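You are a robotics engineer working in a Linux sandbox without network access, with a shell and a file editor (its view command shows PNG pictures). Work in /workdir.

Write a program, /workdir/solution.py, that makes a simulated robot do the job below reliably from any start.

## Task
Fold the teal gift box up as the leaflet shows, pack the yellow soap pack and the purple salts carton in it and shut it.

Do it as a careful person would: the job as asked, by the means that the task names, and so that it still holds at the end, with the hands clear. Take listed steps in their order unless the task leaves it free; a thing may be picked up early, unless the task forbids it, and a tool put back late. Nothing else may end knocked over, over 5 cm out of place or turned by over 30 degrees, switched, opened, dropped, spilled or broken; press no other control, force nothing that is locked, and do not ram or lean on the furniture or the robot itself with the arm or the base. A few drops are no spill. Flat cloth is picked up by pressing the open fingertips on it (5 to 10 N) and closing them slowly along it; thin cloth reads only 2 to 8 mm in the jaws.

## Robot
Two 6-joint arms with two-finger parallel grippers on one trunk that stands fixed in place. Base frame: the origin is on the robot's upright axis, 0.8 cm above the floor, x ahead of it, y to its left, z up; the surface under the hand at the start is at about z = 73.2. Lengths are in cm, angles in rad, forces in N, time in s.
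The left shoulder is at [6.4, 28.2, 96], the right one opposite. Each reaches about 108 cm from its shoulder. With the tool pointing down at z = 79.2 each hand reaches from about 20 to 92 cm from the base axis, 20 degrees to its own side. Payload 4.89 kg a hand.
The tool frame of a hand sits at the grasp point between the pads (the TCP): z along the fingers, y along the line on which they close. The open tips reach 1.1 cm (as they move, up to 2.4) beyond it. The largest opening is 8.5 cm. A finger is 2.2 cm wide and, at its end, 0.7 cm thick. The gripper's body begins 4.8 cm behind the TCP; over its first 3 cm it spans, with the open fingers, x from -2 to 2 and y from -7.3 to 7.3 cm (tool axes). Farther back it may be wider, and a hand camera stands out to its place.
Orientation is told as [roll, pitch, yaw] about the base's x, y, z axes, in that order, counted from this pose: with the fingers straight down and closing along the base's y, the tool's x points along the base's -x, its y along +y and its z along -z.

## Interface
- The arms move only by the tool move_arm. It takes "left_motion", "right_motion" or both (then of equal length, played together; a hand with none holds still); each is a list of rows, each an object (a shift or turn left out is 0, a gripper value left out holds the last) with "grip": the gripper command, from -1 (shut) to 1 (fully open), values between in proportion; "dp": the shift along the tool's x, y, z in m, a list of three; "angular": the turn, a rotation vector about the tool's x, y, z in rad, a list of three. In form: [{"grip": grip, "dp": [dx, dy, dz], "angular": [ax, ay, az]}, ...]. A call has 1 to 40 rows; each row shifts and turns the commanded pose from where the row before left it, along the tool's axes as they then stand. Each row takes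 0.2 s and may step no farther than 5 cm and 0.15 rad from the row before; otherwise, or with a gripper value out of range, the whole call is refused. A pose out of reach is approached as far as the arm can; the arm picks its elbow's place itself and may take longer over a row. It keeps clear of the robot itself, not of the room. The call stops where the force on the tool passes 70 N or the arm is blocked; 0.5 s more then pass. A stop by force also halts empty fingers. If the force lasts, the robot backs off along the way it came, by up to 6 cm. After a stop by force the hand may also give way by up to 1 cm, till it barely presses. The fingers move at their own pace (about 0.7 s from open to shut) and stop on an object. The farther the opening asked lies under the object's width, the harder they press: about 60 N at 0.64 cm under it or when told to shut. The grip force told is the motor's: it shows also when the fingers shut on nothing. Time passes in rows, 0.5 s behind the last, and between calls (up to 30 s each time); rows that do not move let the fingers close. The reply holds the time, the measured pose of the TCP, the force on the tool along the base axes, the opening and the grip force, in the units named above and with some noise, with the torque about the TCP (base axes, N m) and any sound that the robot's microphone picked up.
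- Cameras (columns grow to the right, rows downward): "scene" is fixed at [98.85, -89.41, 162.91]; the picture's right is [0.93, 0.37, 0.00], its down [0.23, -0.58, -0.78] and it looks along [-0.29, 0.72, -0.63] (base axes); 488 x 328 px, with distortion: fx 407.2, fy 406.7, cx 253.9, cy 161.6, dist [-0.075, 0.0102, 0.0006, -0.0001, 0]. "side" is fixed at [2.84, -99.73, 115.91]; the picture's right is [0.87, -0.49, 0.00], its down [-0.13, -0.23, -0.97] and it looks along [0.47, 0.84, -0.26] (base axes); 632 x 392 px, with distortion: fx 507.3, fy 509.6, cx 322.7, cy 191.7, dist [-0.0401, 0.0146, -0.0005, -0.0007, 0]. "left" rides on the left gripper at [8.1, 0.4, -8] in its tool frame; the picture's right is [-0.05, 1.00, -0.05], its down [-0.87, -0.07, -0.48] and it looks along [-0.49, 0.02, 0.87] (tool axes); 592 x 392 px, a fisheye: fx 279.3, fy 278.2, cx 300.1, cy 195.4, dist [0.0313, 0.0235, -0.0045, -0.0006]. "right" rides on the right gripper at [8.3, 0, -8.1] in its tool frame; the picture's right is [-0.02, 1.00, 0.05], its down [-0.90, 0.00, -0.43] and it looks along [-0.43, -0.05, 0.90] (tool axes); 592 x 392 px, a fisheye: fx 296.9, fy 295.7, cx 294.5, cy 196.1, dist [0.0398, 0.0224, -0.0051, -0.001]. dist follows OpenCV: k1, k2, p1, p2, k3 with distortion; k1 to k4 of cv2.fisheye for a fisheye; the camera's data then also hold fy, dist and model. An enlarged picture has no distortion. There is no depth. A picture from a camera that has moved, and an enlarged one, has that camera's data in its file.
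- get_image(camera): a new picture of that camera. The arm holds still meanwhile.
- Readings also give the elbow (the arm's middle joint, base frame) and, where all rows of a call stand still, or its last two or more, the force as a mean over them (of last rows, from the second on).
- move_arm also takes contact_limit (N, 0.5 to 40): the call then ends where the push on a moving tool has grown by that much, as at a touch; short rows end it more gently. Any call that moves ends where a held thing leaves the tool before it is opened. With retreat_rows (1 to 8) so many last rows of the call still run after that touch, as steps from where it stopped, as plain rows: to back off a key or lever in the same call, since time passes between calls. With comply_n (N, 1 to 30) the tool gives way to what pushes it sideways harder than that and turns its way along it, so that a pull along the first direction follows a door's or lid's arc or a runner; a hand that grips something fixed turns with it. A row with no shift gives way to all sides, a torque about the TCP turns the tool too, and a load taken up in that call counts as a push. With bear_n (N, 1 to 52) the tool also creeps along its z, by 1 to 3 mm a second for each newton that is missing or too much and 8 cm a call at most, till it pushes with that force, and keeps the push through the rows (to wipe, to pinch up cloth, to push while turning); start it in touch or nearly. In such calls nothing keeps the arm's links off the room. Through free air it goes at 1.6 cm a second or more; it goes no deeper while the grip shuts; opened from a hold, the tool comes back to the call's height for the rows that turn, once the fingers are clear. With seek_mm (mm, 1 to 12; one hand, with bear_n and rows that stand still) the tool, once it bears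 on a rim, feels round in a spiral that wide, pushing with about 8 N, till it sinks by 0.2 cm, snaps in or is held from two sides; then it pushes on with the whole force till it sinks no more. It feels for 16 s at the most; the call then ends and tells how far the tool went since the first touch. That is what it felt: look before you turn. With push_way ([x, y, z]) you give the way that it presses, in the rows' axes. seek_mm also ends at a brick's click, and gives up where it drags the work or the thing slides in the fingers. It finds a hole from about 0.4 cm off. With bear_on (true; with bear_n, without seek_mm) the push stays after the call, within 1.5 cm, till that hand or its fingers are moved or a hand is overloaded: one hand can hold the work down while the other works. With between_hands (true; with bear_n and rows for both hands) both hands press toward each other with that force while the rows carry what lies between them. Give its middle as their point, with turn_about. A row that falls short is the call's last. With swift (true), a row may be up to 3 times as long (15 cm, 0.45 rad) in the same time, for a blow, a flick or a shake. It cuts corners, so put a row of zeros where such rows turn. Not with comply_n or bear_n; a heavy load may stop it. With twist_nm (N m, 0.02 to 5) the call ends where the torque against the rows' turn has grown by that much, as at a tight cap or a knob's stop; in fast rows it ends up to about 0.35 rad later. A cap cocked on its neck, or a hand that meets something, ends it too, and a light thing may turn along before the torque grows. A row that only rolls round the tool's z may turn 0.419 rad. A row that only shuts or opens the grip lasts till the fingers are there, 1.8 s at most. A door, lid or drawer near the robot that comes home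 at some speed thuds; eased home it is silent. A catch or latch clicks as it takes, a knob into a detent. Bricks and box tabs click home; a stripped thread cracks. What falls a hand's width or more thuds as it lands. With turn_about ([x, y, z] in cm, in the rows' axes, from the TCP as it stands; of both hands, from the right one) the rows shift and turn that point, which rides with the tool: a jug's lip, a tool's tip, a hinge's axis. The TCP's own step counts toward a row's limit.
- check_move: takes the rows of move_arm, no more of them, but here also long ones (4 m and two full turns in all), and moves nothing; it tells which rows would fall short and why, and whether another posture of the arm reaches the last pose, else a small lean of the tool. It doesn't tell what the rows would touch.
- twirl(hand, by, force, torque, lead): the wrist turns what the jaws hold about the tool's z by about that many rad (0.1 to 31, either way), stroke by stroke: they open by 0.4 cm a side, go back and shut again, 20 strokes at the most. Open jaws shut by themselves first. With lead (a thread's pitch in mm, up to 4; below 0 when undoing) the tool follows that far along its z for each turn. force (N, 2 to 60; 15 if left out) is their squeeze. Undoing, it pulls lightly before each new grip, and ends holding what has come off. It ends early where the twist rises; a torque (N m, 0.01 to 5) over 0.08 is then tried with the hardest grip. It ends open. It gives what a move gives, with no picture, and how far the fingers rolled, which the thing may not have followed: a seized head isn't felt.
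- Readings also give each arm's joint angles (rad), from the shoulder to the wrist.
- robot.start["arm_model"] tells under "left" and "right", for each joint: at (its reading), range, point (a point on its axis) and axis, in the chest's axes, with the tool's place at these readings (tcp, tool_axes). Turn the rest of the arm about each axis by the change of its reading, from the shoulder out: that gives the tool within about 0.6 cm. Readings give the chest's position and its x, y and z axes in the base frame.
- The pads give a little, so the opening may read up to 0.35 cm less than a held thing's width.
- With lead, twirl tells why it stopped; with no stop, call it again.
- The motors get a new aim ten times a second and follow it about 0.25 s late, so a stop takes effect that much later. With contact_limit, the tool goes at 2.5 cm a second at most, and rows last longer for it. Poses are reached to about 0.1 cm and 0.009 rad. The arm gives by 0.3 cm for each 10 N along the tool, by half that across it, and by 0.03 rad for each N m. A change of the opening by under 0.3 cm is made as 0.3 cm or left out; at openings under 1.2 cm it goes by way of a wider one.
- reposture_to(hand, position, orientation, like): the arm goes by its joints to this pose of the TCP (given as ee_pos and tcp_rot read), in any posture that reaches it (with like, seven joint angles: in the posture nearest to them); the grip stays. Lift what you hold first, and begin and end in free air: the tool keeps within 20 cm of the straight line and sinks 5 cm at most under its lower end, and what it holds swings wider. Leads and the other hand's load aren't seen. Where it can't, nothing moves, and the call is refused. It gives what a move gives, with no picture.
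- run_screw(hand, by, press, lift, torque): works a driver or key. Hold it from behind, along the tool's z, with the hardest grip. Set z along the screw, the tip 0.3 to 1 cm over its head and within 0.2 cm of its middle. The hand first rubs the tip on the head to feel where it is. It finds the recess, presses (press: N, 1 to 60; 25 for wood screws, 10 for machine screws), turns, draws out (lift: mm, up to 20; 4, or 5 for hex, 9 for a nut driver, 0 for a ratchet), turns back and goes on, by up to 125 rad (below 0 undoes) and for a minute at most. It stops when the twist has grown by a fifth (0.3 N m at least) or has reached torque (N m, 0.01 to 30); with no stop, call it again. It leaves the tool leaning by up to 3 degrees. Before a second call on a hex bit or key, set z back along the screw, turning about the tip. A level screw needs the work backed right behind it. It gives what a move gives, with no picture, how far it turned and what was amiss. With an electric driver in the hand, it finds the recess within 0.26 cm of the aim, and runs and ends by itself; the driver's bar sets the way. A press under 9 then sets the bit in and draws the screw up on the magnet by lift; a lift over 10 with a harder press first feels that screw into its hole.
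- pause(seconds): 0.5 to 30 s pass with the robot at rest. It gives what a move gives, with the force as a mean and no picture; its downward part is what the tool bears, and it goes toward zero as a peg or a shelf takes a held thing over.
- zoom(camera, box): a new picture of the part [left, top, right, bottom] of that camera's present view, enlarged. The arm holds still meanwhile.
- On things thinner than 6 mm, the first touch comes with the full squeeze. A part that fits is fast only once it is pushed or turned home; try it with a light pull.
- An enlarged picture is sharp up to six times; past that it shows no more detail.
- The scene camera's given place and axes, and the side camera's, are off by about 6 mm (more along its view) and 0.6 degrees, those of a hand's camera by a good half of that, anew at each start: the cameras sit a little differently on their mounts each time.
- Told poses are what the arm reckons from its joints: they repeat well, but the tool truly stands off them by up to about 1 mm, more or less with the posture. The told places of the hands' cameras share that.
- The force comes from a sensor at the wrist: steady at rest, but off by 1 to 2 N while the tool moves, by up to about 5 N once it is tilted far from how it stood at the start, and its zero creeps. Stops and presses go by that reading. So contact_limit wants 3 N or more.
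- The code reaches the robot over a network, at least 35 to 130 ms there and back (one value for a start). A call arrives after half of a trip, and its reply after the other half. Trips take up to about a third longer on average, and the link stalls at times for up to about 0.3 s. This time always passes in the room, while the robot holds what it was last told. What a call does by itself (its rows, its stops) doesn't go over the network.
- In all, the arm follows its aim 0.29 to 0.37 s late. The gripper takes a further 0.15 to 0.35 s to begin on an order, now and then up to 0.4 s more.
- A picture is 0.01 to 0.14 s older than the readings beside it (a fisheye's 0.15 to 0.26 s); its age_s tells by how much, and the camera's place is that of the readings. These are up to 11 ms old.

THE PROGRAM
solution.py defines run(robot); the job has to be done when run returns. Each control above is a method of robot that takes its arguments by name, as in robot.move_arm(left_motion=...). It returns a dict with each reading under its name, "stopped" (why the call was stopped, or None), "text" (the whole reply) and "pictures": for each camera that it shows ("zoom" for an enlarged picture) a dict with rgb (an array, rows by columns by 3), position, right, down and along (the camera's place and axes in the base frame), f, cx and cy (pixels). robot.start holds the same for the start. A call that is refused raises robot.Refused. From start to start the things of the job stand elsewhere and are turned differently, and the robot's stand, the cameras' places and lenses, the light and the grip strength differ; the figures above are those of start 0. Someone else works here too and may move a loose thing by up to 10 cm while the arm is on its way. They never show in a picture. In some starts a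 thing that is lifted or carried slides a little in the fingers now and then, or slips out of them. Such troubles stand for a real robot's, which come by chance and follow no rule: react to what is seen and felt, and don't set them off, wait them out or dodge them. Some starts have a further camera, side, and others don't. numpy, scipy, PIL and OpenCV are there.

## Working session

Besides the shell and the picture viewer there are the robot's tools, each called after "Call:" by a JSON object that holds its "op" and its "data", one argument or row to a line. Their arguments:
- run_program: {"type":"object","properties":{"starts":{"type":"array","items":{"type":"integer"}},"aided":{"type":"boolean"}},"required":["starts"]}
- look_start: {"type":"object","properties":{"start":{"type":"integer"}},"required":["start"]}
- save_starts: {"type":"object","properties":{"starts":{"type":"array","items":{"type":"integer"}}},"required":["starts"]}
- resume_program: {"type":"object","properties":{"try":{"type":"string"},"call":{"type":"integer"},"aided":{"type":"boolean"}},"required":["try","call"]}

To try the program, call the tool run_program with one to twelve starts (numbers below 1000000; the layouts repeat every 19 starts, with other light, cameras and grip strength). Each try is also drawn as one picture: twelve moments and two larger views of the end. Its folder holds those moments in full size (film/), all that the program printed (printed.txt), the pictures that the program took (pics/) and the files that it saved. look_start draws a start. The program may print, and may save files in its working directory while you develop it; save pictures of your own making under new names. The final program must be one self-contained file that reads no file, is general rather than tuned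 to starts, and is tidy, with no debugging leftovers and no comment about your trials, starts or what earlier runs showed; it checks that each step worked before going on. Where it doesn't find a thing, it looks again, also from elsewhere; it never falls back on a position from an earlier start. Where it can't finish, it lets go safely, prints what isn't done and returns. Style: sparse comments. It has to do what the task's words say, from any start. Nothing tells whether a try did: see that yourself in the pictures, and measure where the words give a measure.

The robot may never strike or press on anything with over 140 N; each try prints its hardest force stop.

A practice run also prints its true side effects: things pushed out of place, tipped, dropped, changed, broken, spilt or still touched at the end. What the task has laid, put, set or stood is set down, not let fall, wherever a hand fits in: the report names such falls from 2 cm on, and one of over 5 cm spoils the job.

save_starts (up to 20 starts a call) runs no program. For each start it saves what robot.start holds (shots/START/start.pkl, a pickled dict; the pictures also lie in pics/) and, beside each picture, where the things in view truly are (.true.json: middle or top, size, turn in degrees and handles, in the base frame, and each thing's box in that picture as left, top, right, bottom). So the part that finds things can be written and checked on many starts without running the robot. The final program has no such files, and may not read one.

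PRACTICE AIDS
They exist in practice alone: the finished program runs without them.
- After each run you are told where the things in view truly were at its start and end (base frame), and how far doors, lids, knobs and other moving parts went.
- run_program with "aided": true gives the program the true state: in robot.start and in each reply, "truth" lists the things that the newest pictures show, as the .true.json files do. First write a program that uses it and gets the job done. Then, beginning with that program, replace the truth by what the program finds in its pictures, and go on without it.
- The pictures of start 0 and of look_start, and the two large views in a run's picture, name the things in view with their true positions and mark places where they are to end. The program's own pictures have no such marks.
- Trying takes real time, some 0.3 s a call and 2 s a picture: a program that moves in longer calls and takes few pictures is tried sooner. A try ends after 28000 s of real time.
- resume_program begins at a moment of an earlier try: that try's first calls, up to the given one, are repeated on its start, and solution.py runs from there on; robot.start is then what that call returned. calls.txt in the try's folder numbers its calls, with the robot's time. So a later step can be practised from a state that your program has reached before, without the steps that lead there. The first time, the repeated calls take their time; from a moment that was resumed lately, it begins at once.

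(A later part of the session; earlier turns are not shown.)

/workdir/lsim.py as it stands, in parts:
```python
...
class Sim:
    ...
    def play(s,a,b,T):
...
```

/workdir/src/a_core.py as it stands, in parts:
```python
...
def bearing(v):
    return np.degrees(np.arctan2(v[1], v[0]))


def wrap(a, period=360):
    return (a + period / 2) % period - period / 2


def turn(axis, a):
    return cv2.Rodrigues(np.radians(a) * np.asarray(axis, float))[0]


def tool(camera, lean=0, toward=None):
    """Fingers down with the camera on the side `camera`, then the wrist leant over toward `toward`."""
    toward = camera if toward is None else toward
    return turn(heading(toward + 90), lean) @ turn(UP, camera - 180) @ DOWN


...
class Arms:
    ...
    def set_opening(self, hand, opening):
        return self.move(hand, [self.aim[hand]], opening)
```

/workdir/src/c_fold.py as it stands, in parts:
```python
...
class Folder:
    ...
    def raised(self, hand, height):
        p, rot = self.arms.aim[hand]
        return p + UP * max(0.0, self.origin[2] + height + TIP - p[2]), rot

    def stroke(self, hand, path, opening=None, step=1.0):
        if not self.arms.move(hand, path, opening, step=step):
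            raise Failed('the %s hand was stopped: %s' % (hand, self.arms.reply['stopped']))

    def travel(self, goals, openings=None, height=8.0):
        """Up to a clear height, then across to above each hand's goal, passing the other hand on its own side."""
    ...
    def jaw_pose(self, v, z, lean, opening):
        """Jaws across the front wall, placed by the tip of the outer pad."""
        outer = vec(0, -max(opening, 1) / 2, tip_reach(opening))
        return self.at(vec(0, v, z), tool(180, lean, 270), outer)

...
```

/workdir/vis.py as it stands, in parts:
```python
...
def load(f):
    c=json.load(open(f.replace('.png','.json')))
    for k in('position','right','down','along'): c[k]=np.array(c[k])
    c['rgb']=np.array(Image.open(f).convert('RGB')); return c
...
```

View /workdir/pics/l.png

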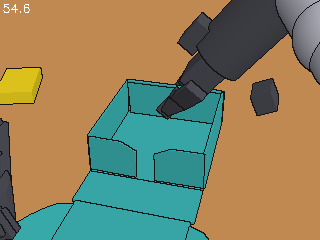

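```bash
cd /workdir && ls -la . src runs && cat src/a_core.py
```

```text
.:
total 84
drwxr-xr-x  7 agent agent  4096 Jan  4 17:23 .
drwxr-xr-x 22 root  root   4096 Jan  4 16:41 ..
-rw-r--r--  1 agent agent  1247 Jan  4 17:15 e1.py
-rw-r--r--  1 agent agent  4083 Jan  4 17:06 lib0.py
-rw-r--r--  1 agent agent   639 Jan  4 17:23 loc.py
-rw-r--r--  1 agent agent 14500 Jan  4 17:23 lsim.py
-rw-r--r--  1 agent agent   387 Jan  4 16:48 m.py
-rw-r--r--  1 agent agent   439 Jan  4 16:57 mont.py
drwxr-xr-x  2 agent agent  4096 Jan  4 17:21 pics
drwxr-xr-x 10 agent agent  4096 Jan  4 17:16 runs
drwxr-xr-x 21 agent agent  4096 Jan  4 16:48 shots
-rw-r--r--  1 agent agent  5330 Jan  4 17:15 solution.py
drwxr-xr-x  2 agent agent  4096 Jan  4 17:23 src
drwxr-xr-x  3 agent agent  4096 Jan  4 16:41 start0
-rw-r--r--  1 agent agent   805 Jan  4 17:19 t.py
-rw-r--r--  1 agent agent  1145 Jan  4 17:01 vis.py

runs:
total 40
drwxr-xr-x 10 agent agent 4096 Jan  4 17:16 .
drwxr-xr-x  7 agent agent 4096 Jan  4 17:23 ..
drwxr-xr-x  4 agent agent 4096 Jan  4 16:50 002_start12
drwxr-xr-x  4 agent agent 4096 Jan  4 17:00 003_start17
drwxr-xr-x  4 agent agent 4096 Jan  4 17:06 004_start17
drwxr-xr-x  4 agent agent 4096 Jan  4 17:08 005_start17
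drwxr-xr-x  4 agent agent 4096 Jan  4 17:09 006_start17
drwxr-xr-x  4 agent agent 4096 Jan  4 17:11 007_start17
drwxr-xr-x  4 agent agent 4096 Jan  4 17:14 008_start17
drwxr-xr-x  4 agent agent 4096 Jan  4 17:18 009_start17

src:
total 44
drwxr-xr-x 2 agent agent  4096 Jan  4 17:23 .
drwxr-xr-x 7 agent agent  4096 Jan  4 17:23 ..
-rw-r--r-- 1 agent agent  5753 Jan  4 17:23 a_core.py
-rw-r--r-- 1 agent agent 11240 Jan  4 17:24 c_fold.py
-rw-r--r-- 1 agent agent    54 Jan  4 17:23 t1.py
-rw-r--r-- 1 agent agent   152 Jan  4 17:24 t2.py
-rw-r--r-- 1 agent agent  2775 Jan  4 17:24 th.py
-rw-r--r-- 1 agent agent  2577 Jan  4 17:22 x_truth.py
"""Fold the teal gift box as the leaflet shows, pack the soap and the salts in it and shut it.

Lengths are in cm and angles in degrees. The box frame has its origin on the table under the middle
of the box's floor, u across the box (away from the robot), v toward the lid and z up.
"""
import cv2
import numpy as np
from scipy import ndimage
from scipy.optimize import least_squares
from scipy.spatial.transform import Rotation

HANDS = ('left', 'right')
DOWN = np.diag([-1.0, 1.0, -1.0])
UP = np.array([0.0, 0.0, 1.0])
MAX_OPENING = 8.5
PAD_HALF = 1.1
PAD_THICK = 0.7
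CARD = 0.3


class Failed(Exception):
    pass


def vec(*values):
    return np.array(values, float)


def sin(a):
    return np.sin(np.radians(a))


def cos(a):
    return np.cos(np.radians(a))


def heading(a):
    return vec(cos(a), sin(a), 0)


def bearing(v):
    return np.degrees(np.arctan2(v[1], v[0]))


def wrap(a, period=360):
    return (a + period / 2) % period - period / 2


def turn(axis, a):
    return cv2.Rodrigues(np.radians(a) * np.asarray(axis, float))[0]


def tool(camera, lean=0, toward=None):
    """Fingers down with the camera on the side `camera`, then the wrist leant over toward `toward`."""
    toward = camera if toward is None else toward
    return turn(heading(toward + 90), lean) @ turn(UP, camera - 180) @ DOWN


def tip_reach(opening):
    """How far the fingertips stand beyond the TCP; they swing on links."""
    return np.sqrt(5.75 ** 2 - (opening / 2 - 0.57) ** 2) - 3.28


TIP = tip_reach(0)


class Arms:
    """Turns paths of absolute poses into rows, and keeps track of the commanded poses."""

    def __init__(self, robot):
        self.robot = robot
        self.reply = robot.start
        self.aim = {h: self.pose(h) for h in HANDS}
        self.heard = ''

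    def pose(self, hand):
        rot = Rotation.from_euler('xyz', self.reply[hand + '_tcp_rot']).as_matrix()
        return np.array(self.reply[hand + '_ee_pos'], float), rot @ DOWN

    def force(self, hand):
        return np.array(self.reply.get(hand + '_mean force', self.reply[hand + '_force']), float)

    def opening(self, hand):
        return self.reply[hand + '_grip_width']

    def wait(self, seconds):
        self.reply = self.robot.pause(seconds=seconds)
        self.heard = self.reply['text']

    @staticmethod
    def split(hand, rot):
        """A rotation as the tool's lean and its yaw, the yaw counted within the wrist's range."""
        axis = np.cross(-UP, rot[:, 2])
        size = np.linalg.norm(axis)
        lean = axis / max(size, 1e-9) * np.degrees(np.arctan2(size, -rot[2, 2]))
        middle = -20 if hand == 'left' else 20
        return lean, middle + wrap(bearing(turn(lean, 1).T @ -rot[:, 0]) - middle)

    def blend(self, hand, r0, r1, parts):
        (lean0, yaw0), (lean1, yaw1) = self.split(hand, r0), self.split(hand, r1)
        return [turn(lean0 + (lean1 - lean0) * f, 1) @ turn(UP, yaw0 + (yaw1 - yaw0) * f) @ DOWN for f in parts]

    def halfway(self, hand, r0, r1):
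        return self.blend(hand, r0, r1, [0.5])[0]

    def sample(self, hand, path, step, swing):
        poses = []
        p0, r0 = self.aim[hand]
        for p1, r1, *own_step in path:
            angle = np.degrees(Rotation.from_matrix(r0.T @ r1).magnitude())
            n = int(np.ceil(max(1, np.linalg.norm(p1 - p0) / (own_step or [step])[0], angle / swing)))
            while True:
                parts = np.linspace(0, 1, n + 1)
                rots = self.blend(hand, r0, r1, parts)
                if min(np.trace(a.T @ b) for a, b in zip(rots, rots[1:])) >= 1 + 2 * cos(swing + 0.05):
                    break
                n += 1
            poses += [(p0 + (p1 - p0) * f, r) for f, r in zip(parts[1:], rots[1:])]
            p0, r0 = p1, r1
        return poses

    def play(self, paths, openings=None, step=4.0, swift=False, **options):
        """Runs one path a hand. Returns False where the robot stopped short."""
        openings = openings or {}
        tracks = {h: self.sample(h, path, step, 17 if swift else 8.4) for h, path in paths.items()}
        count = max(len(t) for t in tracks.values())
        if swift:
            options['swift'] = True
        self.heard = ''
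        for first in range(0, count, 40):
            motions, ends = {}, {}
            for hand, track in tracks.items():
                p0, r0 = self.aim[hand]
                rows = []
                for i in range(first, min(count, first + 40)):
                    p1, r1 = track[min(i, len(track) - 1)]
                    rows.append({'dp': np.round(r0.T @ (p1 - p0) / 100, 7).tolist(),
                                 'angular': np.round(Rotation.from_matrix(r0.T @ r1).as_rotvec(), 7).tolist()})
                    p0, r0 = p1, r1
                if first == 0 and openings.get(hand) is not None:
                    rows[0]['grip'] = float(np.clip(2 * openings[hand] / MAX_OPENING - 1, -1, 1))
                motions[hand + '_motion'] = rows
                ends[hand] = (p0, r0)
            self.reply = self.robot.move_arm(**motions, **options)
            self.aim.update(ends)
            self.heard += self.reply['text']
            if self.reply['stopped']:
                for hand in tracks:
                    self.aim[hand] = self.pose(hand)
                return False
        return True

    def move(self, hand, path, opening=None, **options):
        return self.play({hand: path}, {hand: opening}, **options)

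    def shifted(self, hand, by):
        return self.aim[hand][0] + by, self.aim[hand][1]

    def shift(self, hand, by, **options):
        return self.move(hand, [self.shifted(hand, by)], **options)

    def set_opening(self, hand, opening):
        return self.move(hand, [self.aim[hand]], opening)
```

```bash
cd /workdir && cat src/c_fold.py src/x_truth.py src/th.py src/t1.py src/t2.py loc.py
```

```text
HALF_U, HALF_V, WALL = 7.15, 7.65, 5.32
EAR_V = 7.33
TOP_STRIP, INNER = 0.68, 5.15
LID, LID_HALF, WING, FLAP = 14.3, 6.71, 4.54, 4.4
LID_START = HALF_V + WALL
LEADING = vec(-PAD_HALF, 0, TIP)
HEEL = vec(PAD_HALF, 0, TIP)


class Folder:
    """The strokes that fold the card, in the box frame. One hand holds the card down, the other folds."""

    def __init__(self, arms):
        self.arms = arms
        self.origin, self.axes = np.zeros(3), np.eye(3)
        self.front, self.back = HANDS

    def set_frame(self, origin, yaw):
        along = heading(yaw + 90)
        across = heading(yaw) * np.sign(along[1])
        self.origin, self.axes = np.array(origin, float), np.column_stack([across, along, UP])
        self.front, self.back = ('right', 'left') if along[1] > 0 else ('left', 'right')

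    def at(self, point, rot, part=vec(0, 0, TIP), step=None):
        """The TCP's pose that puts `part` of the tool on `point` of the box frame."""
        pose = (self.origin + self.axes @ (point - rot @ part),
                self.axes @ rot * vec(1, np.sign(np.linalg.det(self.axes)), 1))
        return pose if step is None else pose + (step,)

    def tip(self, hand, part=vec(0, 0, TIP)):
        p, rot = self.arms.pose(hand)
        return self.axes.T @ (p + rot @ part - self.origin)

    def push(self, hand):
        return -self.axes.T @ self.arms.force(hand)

    def raised(self, hand, height):
        p, rot = self.arms.aim[hand]
        return p + UP * max(0.0, self.origin[2] + height + TIP - p[2]), rot

    def stroke(self, hand, path, opening=None, step=1.0):
        if not self.arms.move(hand, path, opening, step=step):
            raise Failed('the %s hand was stopped: %s' % (hand, self.arms.reply['stopped']))

    def travel(self, goals, openings=None, height=8.0):
        """Up to a clear height, then across to above each hand's goal, passing the other hand on its own side."""
        paths = {}
        for hand, (p, rot, *_) in goals.items():
            start = self.raised(hand, height)
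            end = (p + UP * max(0.0, self.origin[2] + height + TIP - p[2]), rot)
            paths[hand] = [start, start, end]
            other = self.arms.aim[HANDS[hand == 'left']][0]
            if len(goals) == 1 and (start[0][0] - other[0]) * (end[0][0] - other[0]) < 0:
                side = 1 if hand == 'left' else -1
                middle = (start[0] + end[0]) / 2
                middle[1] = side * max(side * middle[1], side * other[1] + 13)
                paths[hand].insert(2, (middle, self.arms.halfway(hand, start[1], rot)))
        if not self.arms.play(paths, openings or dict.fromkeys(goals, 0), step=5, swift=True):
            raise Failed('a hand was stopped on its way: %s' % self.arms.reply['stopped'])

    def rest_pose(self, hand):
        return self.at(vec(-4, -24 if hand == self.front else 36, 16), tool(180))

    def hold_pose(self, hand, u, v, z=CARD, lean=30, skew=0):
        side = 270 + skew if hand == self.front else 90 - skew
        return self.at(vec(u, v, z), tool(side, lean), HEEL)

    def hold(self, hand, pose, newtons=22):
        """Presses the shut fingertips down at `pose`."""
        p, rot = pose
        idle = self.push(hand)[2]
        self.stroke(hand, [(p + UP * 0.8, rot, 3), (p - UP * (0.1 + newtons / 22), rot, 0.5)])
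        missing = newtons - (idle - self.push(hand)[2])
        if abs(missing) > 0.3 * newtons:
            self.stroke(hand, [self.arms.shifted(hand, -UP * np.clip(missing / 22, -0.8, 0.8))], step=0.4)

    def edge_pose(self, hinge, out, length):
        return self.at(hinge + heading(out) * (length + 0.7), tool(out), LEADING)

    def lift_edge(self, hand, hinge, out, length, to=48, newtons=9):
        """Presses on the cut edge of a flat panel and swings it up, so that a finger gets under it.

        Returns how much farther out than expected the edge was felt.
        """
        way, rot = heading(out), tool(out)
        idle = self.push(hand)
        depth = 0.45
        self.stroke(hand, [self.at(hinge + way * (length + 0.7) + UP * 0.8, rot, LEADING, 3),
                           self.at(hinge + way * (length + 0.7) - UP * 0.06, rot, LEADING, 0.3),
                           self.at(hinge + way * (length - depth) - UP * 0.06, rot, LEADING, 0.25)])
        felt = (idle - self.push(hand)) @ way
        offset = (self.tip(hand, LEADING) - hinge) @ way - length + 0.02 * felt
        depth += np.clip((newtons - felt) / 20, -0.3, 0.45)
        path = [self.at(hinge + way * (length - depth) - UP * 0.06, rot, LEADING, 0.15)]
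        for a in np.linspace(0, to, 13):
            r = length - depth - 0.002 * a
            path.append(self.at(hinge + way * r * cos(a) + UP * (r * sin(a) - 0.03), rot, LEADING))
        self.stroke(hand, path)
        return offset if felt > 3 else 0.0

    def bend_pose(self, hinge, out, length, a):
        """The finger's narrow side against the outside of a panel that stands at the angle a."""
        way = heading(out)
        along, outside = way * cos(a) + UP * sin(a), way * sin(a) - UP * cos(a)
        lean = np.interp(a, [15, 55], [0, 22])
        lap = 1.15
        rim = hinge + UP * CARD / 2 + along * length + outside * CARD / 2
        if a + lean >= 90:
            return self.at(rim - along * lap, tool(out, lean), LEADING)
        rim = rim - way * np.interp(a, [40, 65], [0.2, 0])
        return self.at(rim, tool(out, lean), LEADING - vec(0, 0, min(lap, rim[2] - 0.05)))

    def bend(self, hand, hinge, out, length, now, to, dwell=0):
        """Folds a panel that rests at the angle `now` over to `to` and lets it spring back."""
        way = heading(out)
        start = max(14, now - 15)
        first = self.bend_pose(hinge, out, length, start)
        clear = first[0] + self.axes @ way * 0.9
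        above = vec(*clear[:2], max(clear[2], self.arms.aim[hand][0][2]))
        angles = np.linspace(start, to, int((to - start) / 9) + 2)
        arc = [self.bend_pose(hinge, out, length, a) for a in angles]
        back = [self.bend_pose(hinge, out, length, a) + (2,) for a in np.linspace(to, 66, 6)]
        self.stroke(hand, [(above, first[1], 2), (clear, first[1], 1.5)] + arc + [arc[-1]] * (2 + dwell) + back)

    def ear_pose(self, su, sv, a, z=1.2, gap=0.0):
        along = vec(-su * sin(a), sv * cos(a), 0)
        outside = vec(su * cos(a), sv * sin(a), 0)
        point = vec(su * HALF_U, sv * EAR_V, z) + along * 4.2 + outside * (CARD / 2 + gap)
        return self.at(point, tool(bearing(outside), 8), LEADING)

    def bend_ear(self, hand, su, sv, now, to):
        start = max(0, now - 12)
        arc = [self.ear_pose(su, sv, a) for a in np.linspace(start, to, int((to - start) / 8) + 2)]
        back = [self.ear_pose(su, sv, a) for a in np.linspace(to, 76, int((to - 76) / 8) + 2)]
        self.stroke(hand, [self.ear_pose(su, sv, start, gap=0.8) + (2.5,)] + arc + [arc[-1]] * 2 + back)

    @staticmethod
    def inner_wall_point(wall, roll, reach):
        """On the outside of the inner wall, `reach` from its crease, with the front wall at `wall`."""
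        def way(a):
            return vec(0, -cos(a), sin(a))
        strip = min(roll * 0.75, 90)
        return (vec(0, -HALF_V, CARD / 2) + way(wall) * WALL + way(wall + strip) * TOP_STRIP
                + way(wall + roll) * reach + way(wall + roll - 90) * CARD / 2)

    def raise_front(self, hand):
        """From under its lip, stands the front wall up and creases the inner wall over."""
        path = [self.at(self.inner_wall_point(wall, roll, INNER), tool(270, lean), LEADING - UP * 1.25)
                for wall, roll, lean in ((-2, 18, 0), (8, 22, 8), (20, 26, 20), (32, 28, 28))]
        p, rot = path[0]
        clear = p - self.axes[:, 1] * 0.9
        path = [(vec(*clear[:2], self.arms.aim[hand][0][2]), rot, 2), (clear, rot, 1.5)] + path
        path += [self.at(self.inner_wall_point(wall, roll, INNER - 1.25), tool(270, 25), LEADING)
                 for wall, roll in ((45, 28), (60, 26), (75, 24), (90, 24), (92, 45), (92, 68), (92, 90))]
        path += [self.at(vec(0, v, z), tool(270, 25), LEADING, 2) for v, z in ((-5, 9), (-8, 10.5), (-13, 10.5))]
        self.stroke(hand, path)

    def jaw_pose(self, v, z, lean, opening):
        """Jaws across the front wall, placed by the tip of the outer pad."""
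        outer = vec(0, -max(opening, 1) / 2, tip_reach(opening))
        return self.at(vec(0, v, z), tool(180, lean, 270), outer)

    def roll_in(self, hand):
        """Takes the front wall between the jaws, folds the inner wall down and pinches it home."""
        face = -HALF_V - 0.05
        path = [self.jaw_pose(v, z, 42, 5.2) for v, z in ((-15.5, 5.4), (-12, 4.4), (-9.5, 3.8), (face, 3.7))]
        self.travel({hand: path[0]}, {hand: 5.2})
        self.stroke(hand, path)
        self.stroke(hand, [self.jaw_pose(face, 3.7, 42, 3.8)] * 2
                    + [self.jaw_pose(face, z, lean, 3.8) for z, lean in ((3.5, 28), (3.2, 14), (2.8, 0))], 3.8)
        for opening in (2.4, 0.7):
            self.stroke(hand, [self.jaw_pose(face - 0.1, 2.6, 0, opening)] * 3, opening)

    @staticmethod
    def lid_point(wall, lid, reach, outside=CARD / 2):
        def way(a):
            return vec(0, cos(a), sin(a))
        return vec(0, HALF_V, CARD / 2) + way(wall) * WALL + way(wall + lid) * reach + way(wall + lid - 90) * outside

    def flap_pose(self, wall, lid, flap):
        """Jaws on the lid's flap."""
        a = wall + lid + flap
        return self.at(self.lid_point(wall, lid, LID, 0) + vec(0, cos(a), sin(a)) * 1.6, tool(180, a - 90, 270))

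    def lift_lid(self, hand, flap):
        """Lifts the lid by its flap till the back crease keeps it off the table."""
        grasp = self.flap_pose(0, 0, flap)
        before = (grasp[0] - grasp[1][:, 2] * 5, grasp[1])
        self.travel({hand: before}, {hand: 3.0})
        self.stroke(hand, [before, grasp], step=2)
        self.stroke(hand, [grasp], 0.1)
        self.stroke(hand, [self.flap_pose(wall, lid, flap - give) for wall, lid, give in
                           ((5, 2, 2), (15, 5, 5), (25, 6, 8), (35, 6, 10), (45, 6, 12), (35, 4, 8), (21, 0, 0))], step=1.5)
        self.arms.set_opening(hand, 3.0)
        self.stroke(hand, [self.arms.shifted(hand, -self.arms.aim[hand][1][:, 2] * 4.5)], step=2)

    def shut_lid(self, hand, now):
        def pose(wall, lid, lean, lap=0.0, reach=LID - 2.0):
            return self.at(self.lid_point(wall, lid, reach + lap), tool(90, lean), LEADING - UP * lap)
        start = max(now - 8, 7)
        first = pose(start, 0, 35, 1.5)
        clear = (first[0] + self.axes[:, 1] * 2.5, first[1])
        self.travel({hand: clear}, height=14)
        path = [clear + (3,), pose(start, 0, 35, 1.5, LID - 1.5)]
        path += [pose(wall, lid, 35, 2.0) for wall, lid in ((22, 4), (32, 7), (45, 10))]
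        path += [pose(wall, lid, lean) for wall, lid, lean in
                 ((55, 12, 35), (66, 13, 30), (77, 14, 25), (88, 15, 20), (88, 28, 20), (87, 42, 20), (86, 55, 20), (85, 68, 20))]
        self.stroke(hand, path, step=1.5)
        self.stroke(hand, [pose(84, 78, 20), pose(85, 86, 20)], step=0.6)
        self.stroke(hand, [pose(89, 87, 20)], step=0.4)
        self.stroke(hand, [pose(91, 87, 20)], step=0.3)


SH={'left side':'Ls','right side':'Rs','left front ear':'Lfe','right front ear':'Rfe','left back ear':'Lbe','right back ear':'Rbe','front wall':'F','wall top':'T','inner wall':'I','back wall':'B','lid':'lid','left lid wing':'Lw','right lid wing':'Rw','lid flap':'fl'}
import sys
np.set_printoptions(precision=2,suppress=True,linewidth=200)
class Spy:
    """development only: logs every call with the true state"""
    def __init__(s,robot):
        s.robot=robot; s.Refused=robot.Refused; s.start=robot.start; s.th={}; s.last={}; s.note(robot.start); s.local=hasattr(robot,'report'); s.log=sys.stdout if s.local else open('log.txt','w'); s.n=0; s.quiet=False
    def note(s,r):
        for t in r.get('truth') or []: s.th[t['name'].replace('teal gift box ', '')] = t
    def say(s,*a): print(*a,file=s.log,flush=True)
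    def ang(s,n): return s.th[n]['now']
    def __getattr__(s,name):
        def f(**kw):
            r=getattr(s.robot,name)(**kw); s.note(r); s.n+=1
            if name in('move_arm','pause') and not s.quiet:
                fr=sys._getframe(1); names=[]
                while fr: names.append(fr.f_code.co_name); fr=fr.f_back
                tag=[n for n in names if n not in('play','move','stroke','shift','wait','set_opening')][0]
                o=f"{s.n} {tag} t={r['time_s']:.0f}"
                if 'teal gift box' in s.th:
                    b=s.th['teal gift box']; cur={v:round(s.th[k]['now']) for k,v in SH.items() if k in s.th}; cur['box']='%.1f,%.1f,%.0f'%(*b['centre'][:2],b['yaw'])+(' TILT%d'%b['tilt'] if b['tilt'] else '')
                    for k,v in (('yellow soap pack','soap'),('purple salts carton','salts')):
                        if k in s.th: cur[v]='%.1f,%.1f,%.1f,%.0f'%(*s.th[k]['centre'],s.th[k]['yaw'])+(' TILT%d'%s.th[k]['tilt'] if s.th[k].get('tilt') else '')
                    o+=''.join(f' {k}={v}' for k,v in cur.items() if s.last.get(k,0)!=v); s.last=cur
                for h in HANDS:
                    F=np.array(r.get(h+'_mean force',r[h+'_force']))
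                    if np.linalg.norm(F)>3 and (h+'_motion' in kw or name=='pause'): o+=f' {h[0]}F=%.0f,%.0f,%.0f'%tuple(F)
                    if h+'_motion' in kw and 0.05<r[h+'_grip_width']<8.3: o+=f" w={r[h+'_grip_width']}"
                ex=[l for l in r['text'].split('\n') if l and not l.startswith(('left_','right_','chest','time_s','left joints','right joints'))]
                s.say(o+(' !! '+' | '.join(ex)[:260] if ex else '')+(' STOP' if r['stopped'] else '')+(s.robot.report()[4:] if s.local else ''))
            return r
        return f
def run(robot):
    spy=Spy(robot); arms=Arms(spy); f=Folder(arms)
    if len(spy.th)<16: spy.get_image(camera='scene'); spy.get_image(camera='side')
    def frame():
        b=spy.th['teal gift box']; yaw=b['yaw']
        if 'pivot' in spy.th['back wall'] and abs(spy.ang('back wall'))<1: yaw=bearing(np.array(spy.th['lid flap']['pivot'])-spy.th['front wall']['pivot'])-90
        f.set_frame([*b['centre'][:2],74.4],yaw)
    frame()
    nm=lambda su:'right' if su*np.linalg.det(f.axes)>0 else 'left'
    def panel(worker,name,hinge,out,L,to,want):
        f.travel({worker:f.edge_pose(hinge,out,L)})
        off=f.lift_edge(worker,hinge,out,L); spy.say('off',round(off,2))
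        f.bend(worker,hinge,out,L,16,to)
        for i in range(2):
            e=want-spy.ang(name)
            if e<2.5: break
            if e>25: raise Failed(name)
            to+=e; f.bend(worker,hinge,out,L,spy.ang(name),to)
    def sides():
        hp=f.hold_pose(f.front,0,0,lean=38); f.travel({f.back:f.edge_pose(vec(HALF_U,0,0),0,WALL),f.front:hp}); f.hold(f.front,hp)
        for su in (1,-1):
            frame(); panel(f.back,nm(su)+' side',vec(su*HALF_U,0,0),90-90*su,WALL,138,88)
    def ears(sv):
        worker,holder=(f.back,f.front)[::sv]
        frame(); hp=f.hold_pose(holder,0,-sv*2.5)
        if sv>0: f.travel({worker:f.ear_pose(-1,sv,0,gap=.8)})
        else: f.travel({worker:f.ear_pose(-1,sv,0,gap=.8)})
        f.travel({holder:hp}); f.hold(holder,hp)
        for su in (-1,1):
            if su==1: f.travel({worker:f.ear_pose(su,sv,0,gap=.8)})
            n=nm(su)+(' back ear' if sv>0 else ' front ear'); to=135
            f.bend_ear(worker,su,sv,0,to)
            for i in range(2):
                e=91-spy.ang(n)
                if e<2.5: break
                if e>25: raise Failed(n)
                to+=e; f.bend_ear(worker,su,sv,spy.ang(n),to)
    def front():
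        frame(); hinge=vec(0,-HALF_V-WALL,0); h=f.front
        f.travel({h:f.edge_pose(hinge,270,TOP_STRIP+INNER)}); off=f.lift_edge(h,hinge,270,TOP_STRIP+INNER); spy.say('off',round(off,2))
        f.raise_front(h); f.roll_in(h)
    def wings():
        frame(); mid=LID_START+8.5; hp=f.hold_pose(f.front,0,mid,lean=38)
        f.travel({f.back:f.edge_pose(vec(LID_HALF,mid,0),0,WING)}); f.travel({f.front:hp}); f.hold(f.front,hp)
        for su in (1,-1):
            frame(); panel(f.back,nm(su)+' lid wing',vec(su*LID_HALF,mid,0),90-90*su,WING,146,96)
        frame(); panel(f.back,'lid flap',vec(0,LID_START+LID,0),90,FLAP,150,100)
    def shut():
        frame(); hp=f.hold_pose(f.front,0,-HALF_V+0.15,z=WALL+CARD,lean=35)
        f.travel({f.front:hp,f.back:f.rest_pose(f.back)}); f.hold(f.front,hp,10)
        f.lift_lid(f.back,spy.ang('lid flap')); f.shut_lid(f.back,spy.ang('back wall'))
    sides(); ears(1); ears(-1); robot.film=0; front()
    hp=f.hold_pose(f.back,0,2.5); f.travel({f.back:hp}); f.hold(f.back,hp); front(); wings(); robot.film=6; robot.view=((-60,0,14),(0,8,8),420); shut()
import sys,lsim
def load(*fs):
    g={}; exec(compile(''.join(open(f'src/{f}.py').read() for f in fs),'sol','exec'),g); return g
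TR={n:90 for n in('left side','right side','left back ear','right back ear','left front ear','right front ear')}
TRAY=dict(TR,**{'front wall':90,'wall top':90,'inner wall':90}); ALL=dict(TRAY,**{'left lid wing':97,'right lid wing':97,'lid flap':100})
if __name__=='__main__':
    s=lsim.Sim(**eval(sys.argv[2] if len(sys.argv)>2 else '{}'))
    if len(sys.argv)>3: exec(sys.argv[3])
    try: load('a_core','c_fold','x_truth','th',sys.argv[1])['run'](s)
    finally: s.snap(); s.save(cols=min(5,len(s.frames)))
```

```bash
cd /workdir && ls shots/17 shots/17/pics pics runs/009_start17 && cat lib0.py vis.py mont.py && python3 -c "
import json
for t in json.load(open('shots/17/pics/000_scene.true.json')) if isinstance(json.load(open('shots/17/pics/000_scene.true.json')),list) else [json.load(open('shots/17/pics/000_scene.true.json'))]: print(str(t)[:400])
"
```

```text
pics:
a.png
b.png
l.png
m_left.png
m_right.png
m_scene.png
m_side.png

runs/009_start17:
calls.txt
film
film.png
log.txt
pics
printed.txt
solution.py

shots/17:
pics
start.pkl

shots/17/pics:
000_left.json
000_left.png
000_left.true.json
000_right.json
000_right.png
000_right.true.json
000_scene.json
000_scene.png
000_scene.true.json
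000_side.json
000_side.png
000_side.true.json
import json, pickle
import numpy as np
import cv2
from scipy.spatial.transform import Rotation as Rot
np.set_printoptions(precision=2, suppress=True, linewidth=200)
R0 = np.diag([-1.0, 1.0, -1.0])
def rz(a): return Rot.from_euler('z', a, degrees=True).as_matrix()
def ry(a): return Rot.from_euler('y', a, degrees=True).as_matrix()
def rx(a): return Rot.from_euler('x', a, degrees=True).as_matrix()
def A(*v): return np.array(v, float)
class Bot:
    def __init__(s, robot):
        s.robot = robot; s.r = robot.start; s.th = {}; s.note(s.r); s.log=open('log.txt','w'); s.n=0
        s.cmd={h:s.pose(h) for h in('left','right')}
    def say(s,*a): print(*a,file=s.log,flush=True)
    def note(s, r):
        if 'left_ee_pos' in r: s.r = r
        for t in r.get('truth') or []: s.th[t['name'].replace('teal gift box ', '')] = t
        return r
    def pose(s, h):
        return np.array(s.r[h + '_ee_pos']), Rot.from_euler('xyz', s.r[h + '_tcp_rot']).as_matrix() @ R0
    def sync(s,h): s.cmd[h]=s.pose(h)
    def path(s, h, pts, grip=None, step=4, **kw):
        p, R = s.cmd[h]; rows=[]
        for p1,R1 in pts:
            p1=np.array(p1,float)
            n = max(1, int(np.ceil(max(np.linalg.norm(p1 - p) / step, Rot.from_matrix(R.T @ R1).magnitude() / 0.145))))
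            rv = Rot.from_matrix(R.T @ R1).as_rotvec() / n; d = (p1 - p) / n
            for i in range(n):
                rows.append({'dp': list(R.T @ d / 100), 'angular': list(rv)}); R = R @ Rot.from_rotvec(rv).as_matrix()
            p=p1
        if grip is not None: rows[0]['grip'] = grip
        s.cmd[h]=(p,R)
        for i in range(0,len(rows),40):
            r=s.note(s.robot.move_arm(**{h + '_motion': rows[i:i+40]}, **kw))
            if r['stopped'] or 'bear_n' in kw: s.sync(h); break
        return r
    def go(s, h, p1, R1=None, **kw): return s.path(h,[(p1,s.cmd[h][1] if R1 is None else R1)],**kw)
    def zoom(s, cam, box): return s.note(s.robot.zoom(camera=cam, box=[int(b) for b in box]))['pictures']['zoom']
    def pic(s, cam): return s.note(s.robot.get_image(camera=cam))['pictures'][cam]
    def look(s, cam, P, half):
        c = s.robot.start['pictures'].get(cam) if cam in('scene','side') else None
        if c is None: c = s.pic(cam)
        uv = project(c, [P])[0]; d = np.linalg.norm(P - c['position']); w = half / d * c['f']; H, W = c['rgb'].shape[:2]
        return s.zoom(cam, [max(0,uv[0] - w), max(0,uv[1] - w * H / W), min(W,uv[0] + w), min(H,uv[1] + w * H / W)])
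def project(c, P):
    Q = (np.asarray(P, float) - c['position']) @ np.array([c['right'], c['down'], c['along']]).T
    m = c.get('model'); fy = c.get('fy', c['f'])
    if m == 'fisheye':
        r = np.hypot(Q[..., 0], Q[..., 1]) + 1e-12; t = np.arctan2(r, Q[..., 2]); k = c['dist']
        td = t * (1 + k[0] * t**2 + k[1] * t**4 + k[2] * t**6 + k[3] * t**8); x = Q[..., 0] / r * td; y = Q[..., 1] / r * td
    else:
        x = Q[..., 0] / Q[..., 2]; y = Q[..., 1] / Q[..., 2]
        if m == 'radial':
            k1, k2, p1, p2, k3 = c['dist']; r2 = x * x + y * y; g = 1 + k1 * r2 + k2 * r2**2 + k3 * r2**3
            x, y = x * g + 2 * p1 * x * y + p2 * (r2 + 2 * x * x), y * g + p1 * (r2 + 2 * y * y) + 2 * p2 * x * y
    return np.stack([c['f'] * x + c['cx'], fy * y + c['cy']], -1)
SH={'left side':'Ls','right side':'Rs','left front ear':'Lfe','right front ear':'Rfe','left back ear':'Lbe','right back ear':'Rbe','front wall':'F','wall top':'T','inner wall':'I','back wall':'B','lid':'lid','left lid wing':'Lw','right lid wing':'Rw','lid flap':'fl'}
def st(b,tag,h=None):
    t=b.th; bx=t['teal gift box']
    s=f"{tag:10} t={b.r['time_s']:.1f} box{bx['centre']} {bx['yaw']} {bx['tilt']} "+' '.join(f"{v}={t[k]['now']:.0f}" for k,v in SH.items() if k in t and abs(t[k]['now'])>0.5)
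    for k in ([h] if h else ['left','right']): s+=f" |{k[0]} {b.r[k+'_ee_pos']} F{b.r.get(k+'_mean force',b.r[k+'_force'])} w{b.r[k+'_grip_width']}"
    if b.r['stopped']: s+=' STOP '+b.r['stopped'][:60]
    if 'sound' in b.r['text']: s+=' SND '+str([l for l in b.r['text'].split('\n') if 'sound' in l])
    b.say(s)
from lib0 import *
from PIL import Image
def load(f):
    c=json.load(open(f.replace('.png','.json')))
    for k in('position','right','down','along'): c[k]=np.array(c[k])
    c['rgb']=np.array(Image.open(f).convert('RGB')); return c
def rect(c,O,U,V,ur,vr,s):
    u,v=np.meshgrid(np.arange(ur[0],ur[1],1/s),np.arange(vr[0],vr[1],1/s))
    uv=project(c,O+u[...,None]*U+v[...,None]*V).astype(np.float32)
    return cv2.remap(c['rgb'],uv[...,0],uv[...,1],cv2.INTER_CUBIC)
def grid(im,ur,vr,s,st=1,al=0.25):
    o=im.copy()
    for u in range(int(np.ceil(ur[0])),int(ur[1])+1):
        if u%st==0: cv2.line(o,(int((u-ur[0])*s),0),(int((u-ur[0])*s),9999),(255,255,255),1)
    for v in range(int(np.ceil(vr[0])),int(vr[1])+1):
        if v%st==0: cv2.line(o,(0,int((v-vr[0])*s)),(9999,int((v-vr[0])*s)),(255,255,255),1)
    o=cv2.addWeighted(o,al,im,1-al,0)
    for u in range(int(np.ceil(ur[0])),int(ur[1])+1):
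        if u%2==0: cv2.putText(o,str(u),(int((u-ur[0])*s)+1,10),0,0.35,(255,255,0),1)
    for v in range(int(np.ceil(vr[0])),int(vr[1])+1):
        if v%2==0: cv2.putText(o,str(v),(0,int((v-vr[0])*s)-1),0,0.35,(255,255,0),1)
    return o
import sys
from PIL import Image, ImageDraw
out=sys.argv[1]; cols=int(sys.argv[2]); fs=sys.argv[3:]
ims=[Image.open(f).convert('RGB') for f in fs]
W=max(i.width for i in ims);H=max(i.height for i in ims)
rows=(len(ims)+cols-1)//cols
M=Image.new('RGB',(W*cols,H*rows))
for i,a in enumerate(ims):
    M.paste(a,((i%cols)*W,(i//cols)*H)); ImageDraw.Draw(M).text(((i%cols)*W+3,(i//cols)*H+3),fs[i].split('/')[-1],fill=(255,255,0))
M.save(out)
{'time_s': 0.0, 'things': [{'name': 'teal gift box', 'centre': [65.7, 1.5, 74.5], 'size': [14.3, 15.3, 0.3], 'yaw': 0.0, 'tilt': 0, 'foot_top_z': [74.4, 74.7], 'box': [258, 173, 323, 226]}, {'name': 'yellow soap pack', 'centre': [55.1, 37.6, 75.3], 'size': [8.6, 5.4, 1.9], 'yaw': -71.0, 'tilt': 0, 'foot_top_z': [74.4, 76.3], 'box': [302, 114, 319, 133]}, {'name': 'teal gift box inside', 'top': [65
```

View /workdir/start0/pics/000_scene.png

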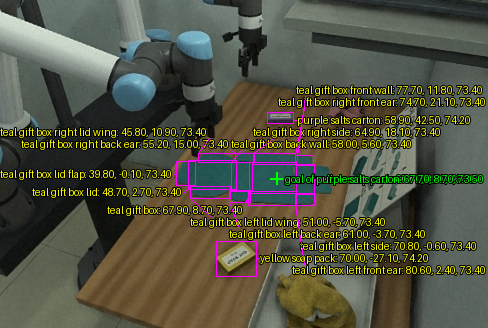

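```bash
cd /workdir && python3 - <<'E'
import re
s=open('src/c_fold.py').read()
s=s.replace("""            self.stroke(hand, [self.jaw_pose(face - 0.1, 2.6, 0, opening)] * 3, opening)
""","""            self.stroke(hand, [self.jaw_pose(face - 0.1, 2.6, 0, opening)] * 3, opening)
        self.arms.set_opening(hand, 3.0)
        self.stroke(hand, [self.raised(hand, 9)], step=3)
""")
s=s.replace("""    def edge_pose(self""","""    def drag(self, origin, yaw, newtons=8):
        \"\"\"Slides the flat blank toward a new place under the fingertips of both hands.\"\"\"
        spots = {self.front: vec(0, -10, CARD), self.back: vec(0, 23, CARD)}
        poses = {h: (self.origin + self.axes @ spot + UP * TIP, tool(180)) for h, spot in spots.items()}
        self.travel(poses)
        sink = UP * (0.1 + newtons / 20)
        self.arms.play({h: [(p + UP * 0.8, rot, 3), (p - sink, rot, 0.4)] for h, (p, rot) in poses.items()})
        swing = wrap(yaw + 90 - bearing(self.axes[:, 1]))
        count = int(max(abs(swing) / 4, np.linalg.norm(origin - self.origin) / 1.5)) + 3
        parts = (1 - np.cos(np.linspace(0, np.pi, count + 1)[1:])) / 2
        self.arms.play({h: [(self.origin + (origin - self.origin) * f + turn(UP, swing * f) @ (p - self.origin) - sink, rot)
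                            for f in parts] for h, (p, rot) in poses.items()}, step=5)
        self.arms.play({h: [self.raised(h, 8)] for h in HANDS})

    def edge_pose(self""")
open('src/c_fold.py','w').write(s)
E
echo "    f.drag(vec(58,-4,74.4),-30); frame(); f.drag(vec(56,-6,74.4),0); sides()" > src/t1.py
python3 loc.py t1 "dict(box=(65.7,1.5,0))" 2>&1 | cut -c1-220
python3 - <<'E'
import json
for s in range(19):
    T={}
    for c in ('scene','side','left','right'):
        try:
            for t in json.load(open(f'/workdir/shots/{s}/pics/000_{c}.true.json'))['things']: T[t['name']]=t
        except: pass
    print(s,' | '.join(f"{n[:6]} {t['centre'][0]:.0f},{t['centre'][1]:.0f},{t['yaw']:.0f}" for n,t in T.items() if 'centre' in t and 'yaw' in t and not n.startswith('teal gift box ')))
E
```

```text
1 travel t=3 box=65.7,1.5,0 soap=60.0,42.0,75.4,20 salts=60.0,-42.0,75.3,60  ~ 
2 drag t=5 box=65.7,1.5,-0 lF=0,0,10 rF=-0,-0,10  ~ front wall/R_pad 13
3 drag t=7 box=59.4,-4.1,-24 lF=-2,2,10 rF=3,1,10  ~ front wall/R_pad 33
4 drag t=8  ~ 
5 travel t=9  ~ 
6 drag t=11 lF=0,0,10 rF=0,-0,10  ~ front wall/R_pad 13
7 drag t=14 box=57.0,-5.8,-8 lF=3,-0,10 rF=-2,2,10  ~ front wall/R_pad 17
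8 drag t=15  ~ 
9 travel t=18  ~ L/UNREACHABLE 1 GAP(-0.3, 'L_cam', 'R_blk')
10 hold t=19 rF=-0,-0,22  ~ L/UNREACHABLE 1
11 travel t=20  ~ L/UNREACHABLE 1
12 lift_edge t=23 box=56.9,-5.7,-8 lF=10,-2,1  ~ L/UNREACHABLE 1, table/L_pad 4, R side/L_pad 11 GAP(2.5, 'L_blk', 'R_cplb')
13 lift_edge t=26 Rs=46 box=56.8,-5.7,-9 lF=10,-2,5  ~ table/L_pad 1, R side/L_pad 11, L/UNREACHABLE 1 GAP(2.5, 'L_blk', 'R_cplb')
off 0.1
14 bend t=33 Rs=70 box=56.7,-5.8,-8  ~ L/UNREACHABLE 1, R side/L_pad 33, R side/R_cplb 20 GAP(0.1, 'L_cpla', 'R_cplb')
15 bend t=38 Rs=80 box=57.0,-5.9,-5  ~ L/UNREACHABLE 1, R side/L_pad 48, R side/R_cplb 31 GAP(0.1, 'L_cpla', 'R_cplb')
16 bend t=43 Rs=83 box=57.1,-5.8,-5  ~ L/UNREACHABLE 1, R side/L_pad 57, R side/R_cplb 16, R side/R_folb 28 GAP(-0.1, 'L_cpla', 'R_cplb')
17 travel t=46 box=57.2,-5.8,-5  ~ L/UNREACHABLE 3, L/SINGULAR 1 GAP(3.1, 'L_pada', 'R_cplb')
18 lift_edge t=49 box=57.3,-5.8,-5 lF=-8,0,1  ~ L/UNREACHABLE 3, table/L_pad 4, L side/L_pad 9 GAP(3.4, 'L_blk', 'R_cpla')
19 lift_edge t=52 Ls=45 box=57.5,-5.8,-4 lF=-11,0,5  ~ L side/L_pad 13, L/UNREACHABLE 3 GAP(3.3, 'L_blk', 'R_body')
off -0.01
20 bend t=58 Ls=81 Lfe=-6  ~ L/UNREACHABLE 3, L side/L_pad 9, L front ear/R_cam 4 GAP(-0.1, 'L_folb', 'R_cpla')
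21 bend t=62 Ls=86 Lfe=-11 box=57.5,-5.9,-4  ~ L/UNREACHABLE 3, L side/L_pad 14, L front ear/R_cam 5, base/L back ear 12, base/L front ear 1, back wall/L back ear 6 GAP(-0.3, 'L_folb', 'R_cpla')
0 teal g 68,9,107 | yellow 70,-27,-119 | purple 59,42,-157
1 teal g 72,-4,102 | yellow 67,37,-146 | purple 74,-35,69
2 teal g 53,-2,-60 | yellow 66,31,106 | purple 57,-26,4
3 teal g 71,6,103 | yellow 71,32,-39 | purple 67,-38,-56
4 teal g 65,6,156 | yellow 65,37,93 | purple 62,-34,-117
5 teal g 58,23,97 | yellow 48,40,-52 | purple 56,-30,22 | gift b 90,6,-86
6 teal g 78,10,84 | yellow 68,45,-149 | purple 82,-28,157
7 teal g 65,18,154 | yellow 72,-25,-159 | purple 57,39,0 | white  92,-35,93
8 teal g 66,4,141 | yellow 60,38,105 | purple 64,-32,-12
9 teal g 60,6,41 | yellow 60,38,-28 | purple 71,-31,79
10 teal g 49,18,157 | yellow 57,-27,168 | purple 63,39,98
11 teal g 56,9,85 | yellow 67,25,-4 | purple 53,-43,3 | gift b 95,-8,-93
12 teal g 68,17,-141 | yellow 62,55,28 | purple 72,-18,-18
13 teal g 59,-0,-37 | yellow 59,-32,-3 | purple 63,38,-109 | white  88,-41,92
14 teal g 70,4,49 | yellow 70,-29,150 | purple 71,40,-20
15 teal g 74,3,42 | yellow 69,-32,121 | purple 72,32,92
16 teal g 77,4,45 | yellow 65,-37,-35 | purple 70,34,163
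17 teal g 66,2,0 | yellow 55,38,-71 | purple 58,-28,-80
18 teal g 50,7,162 | yellow 49,-29,-82 | purple 51,45,-91
```

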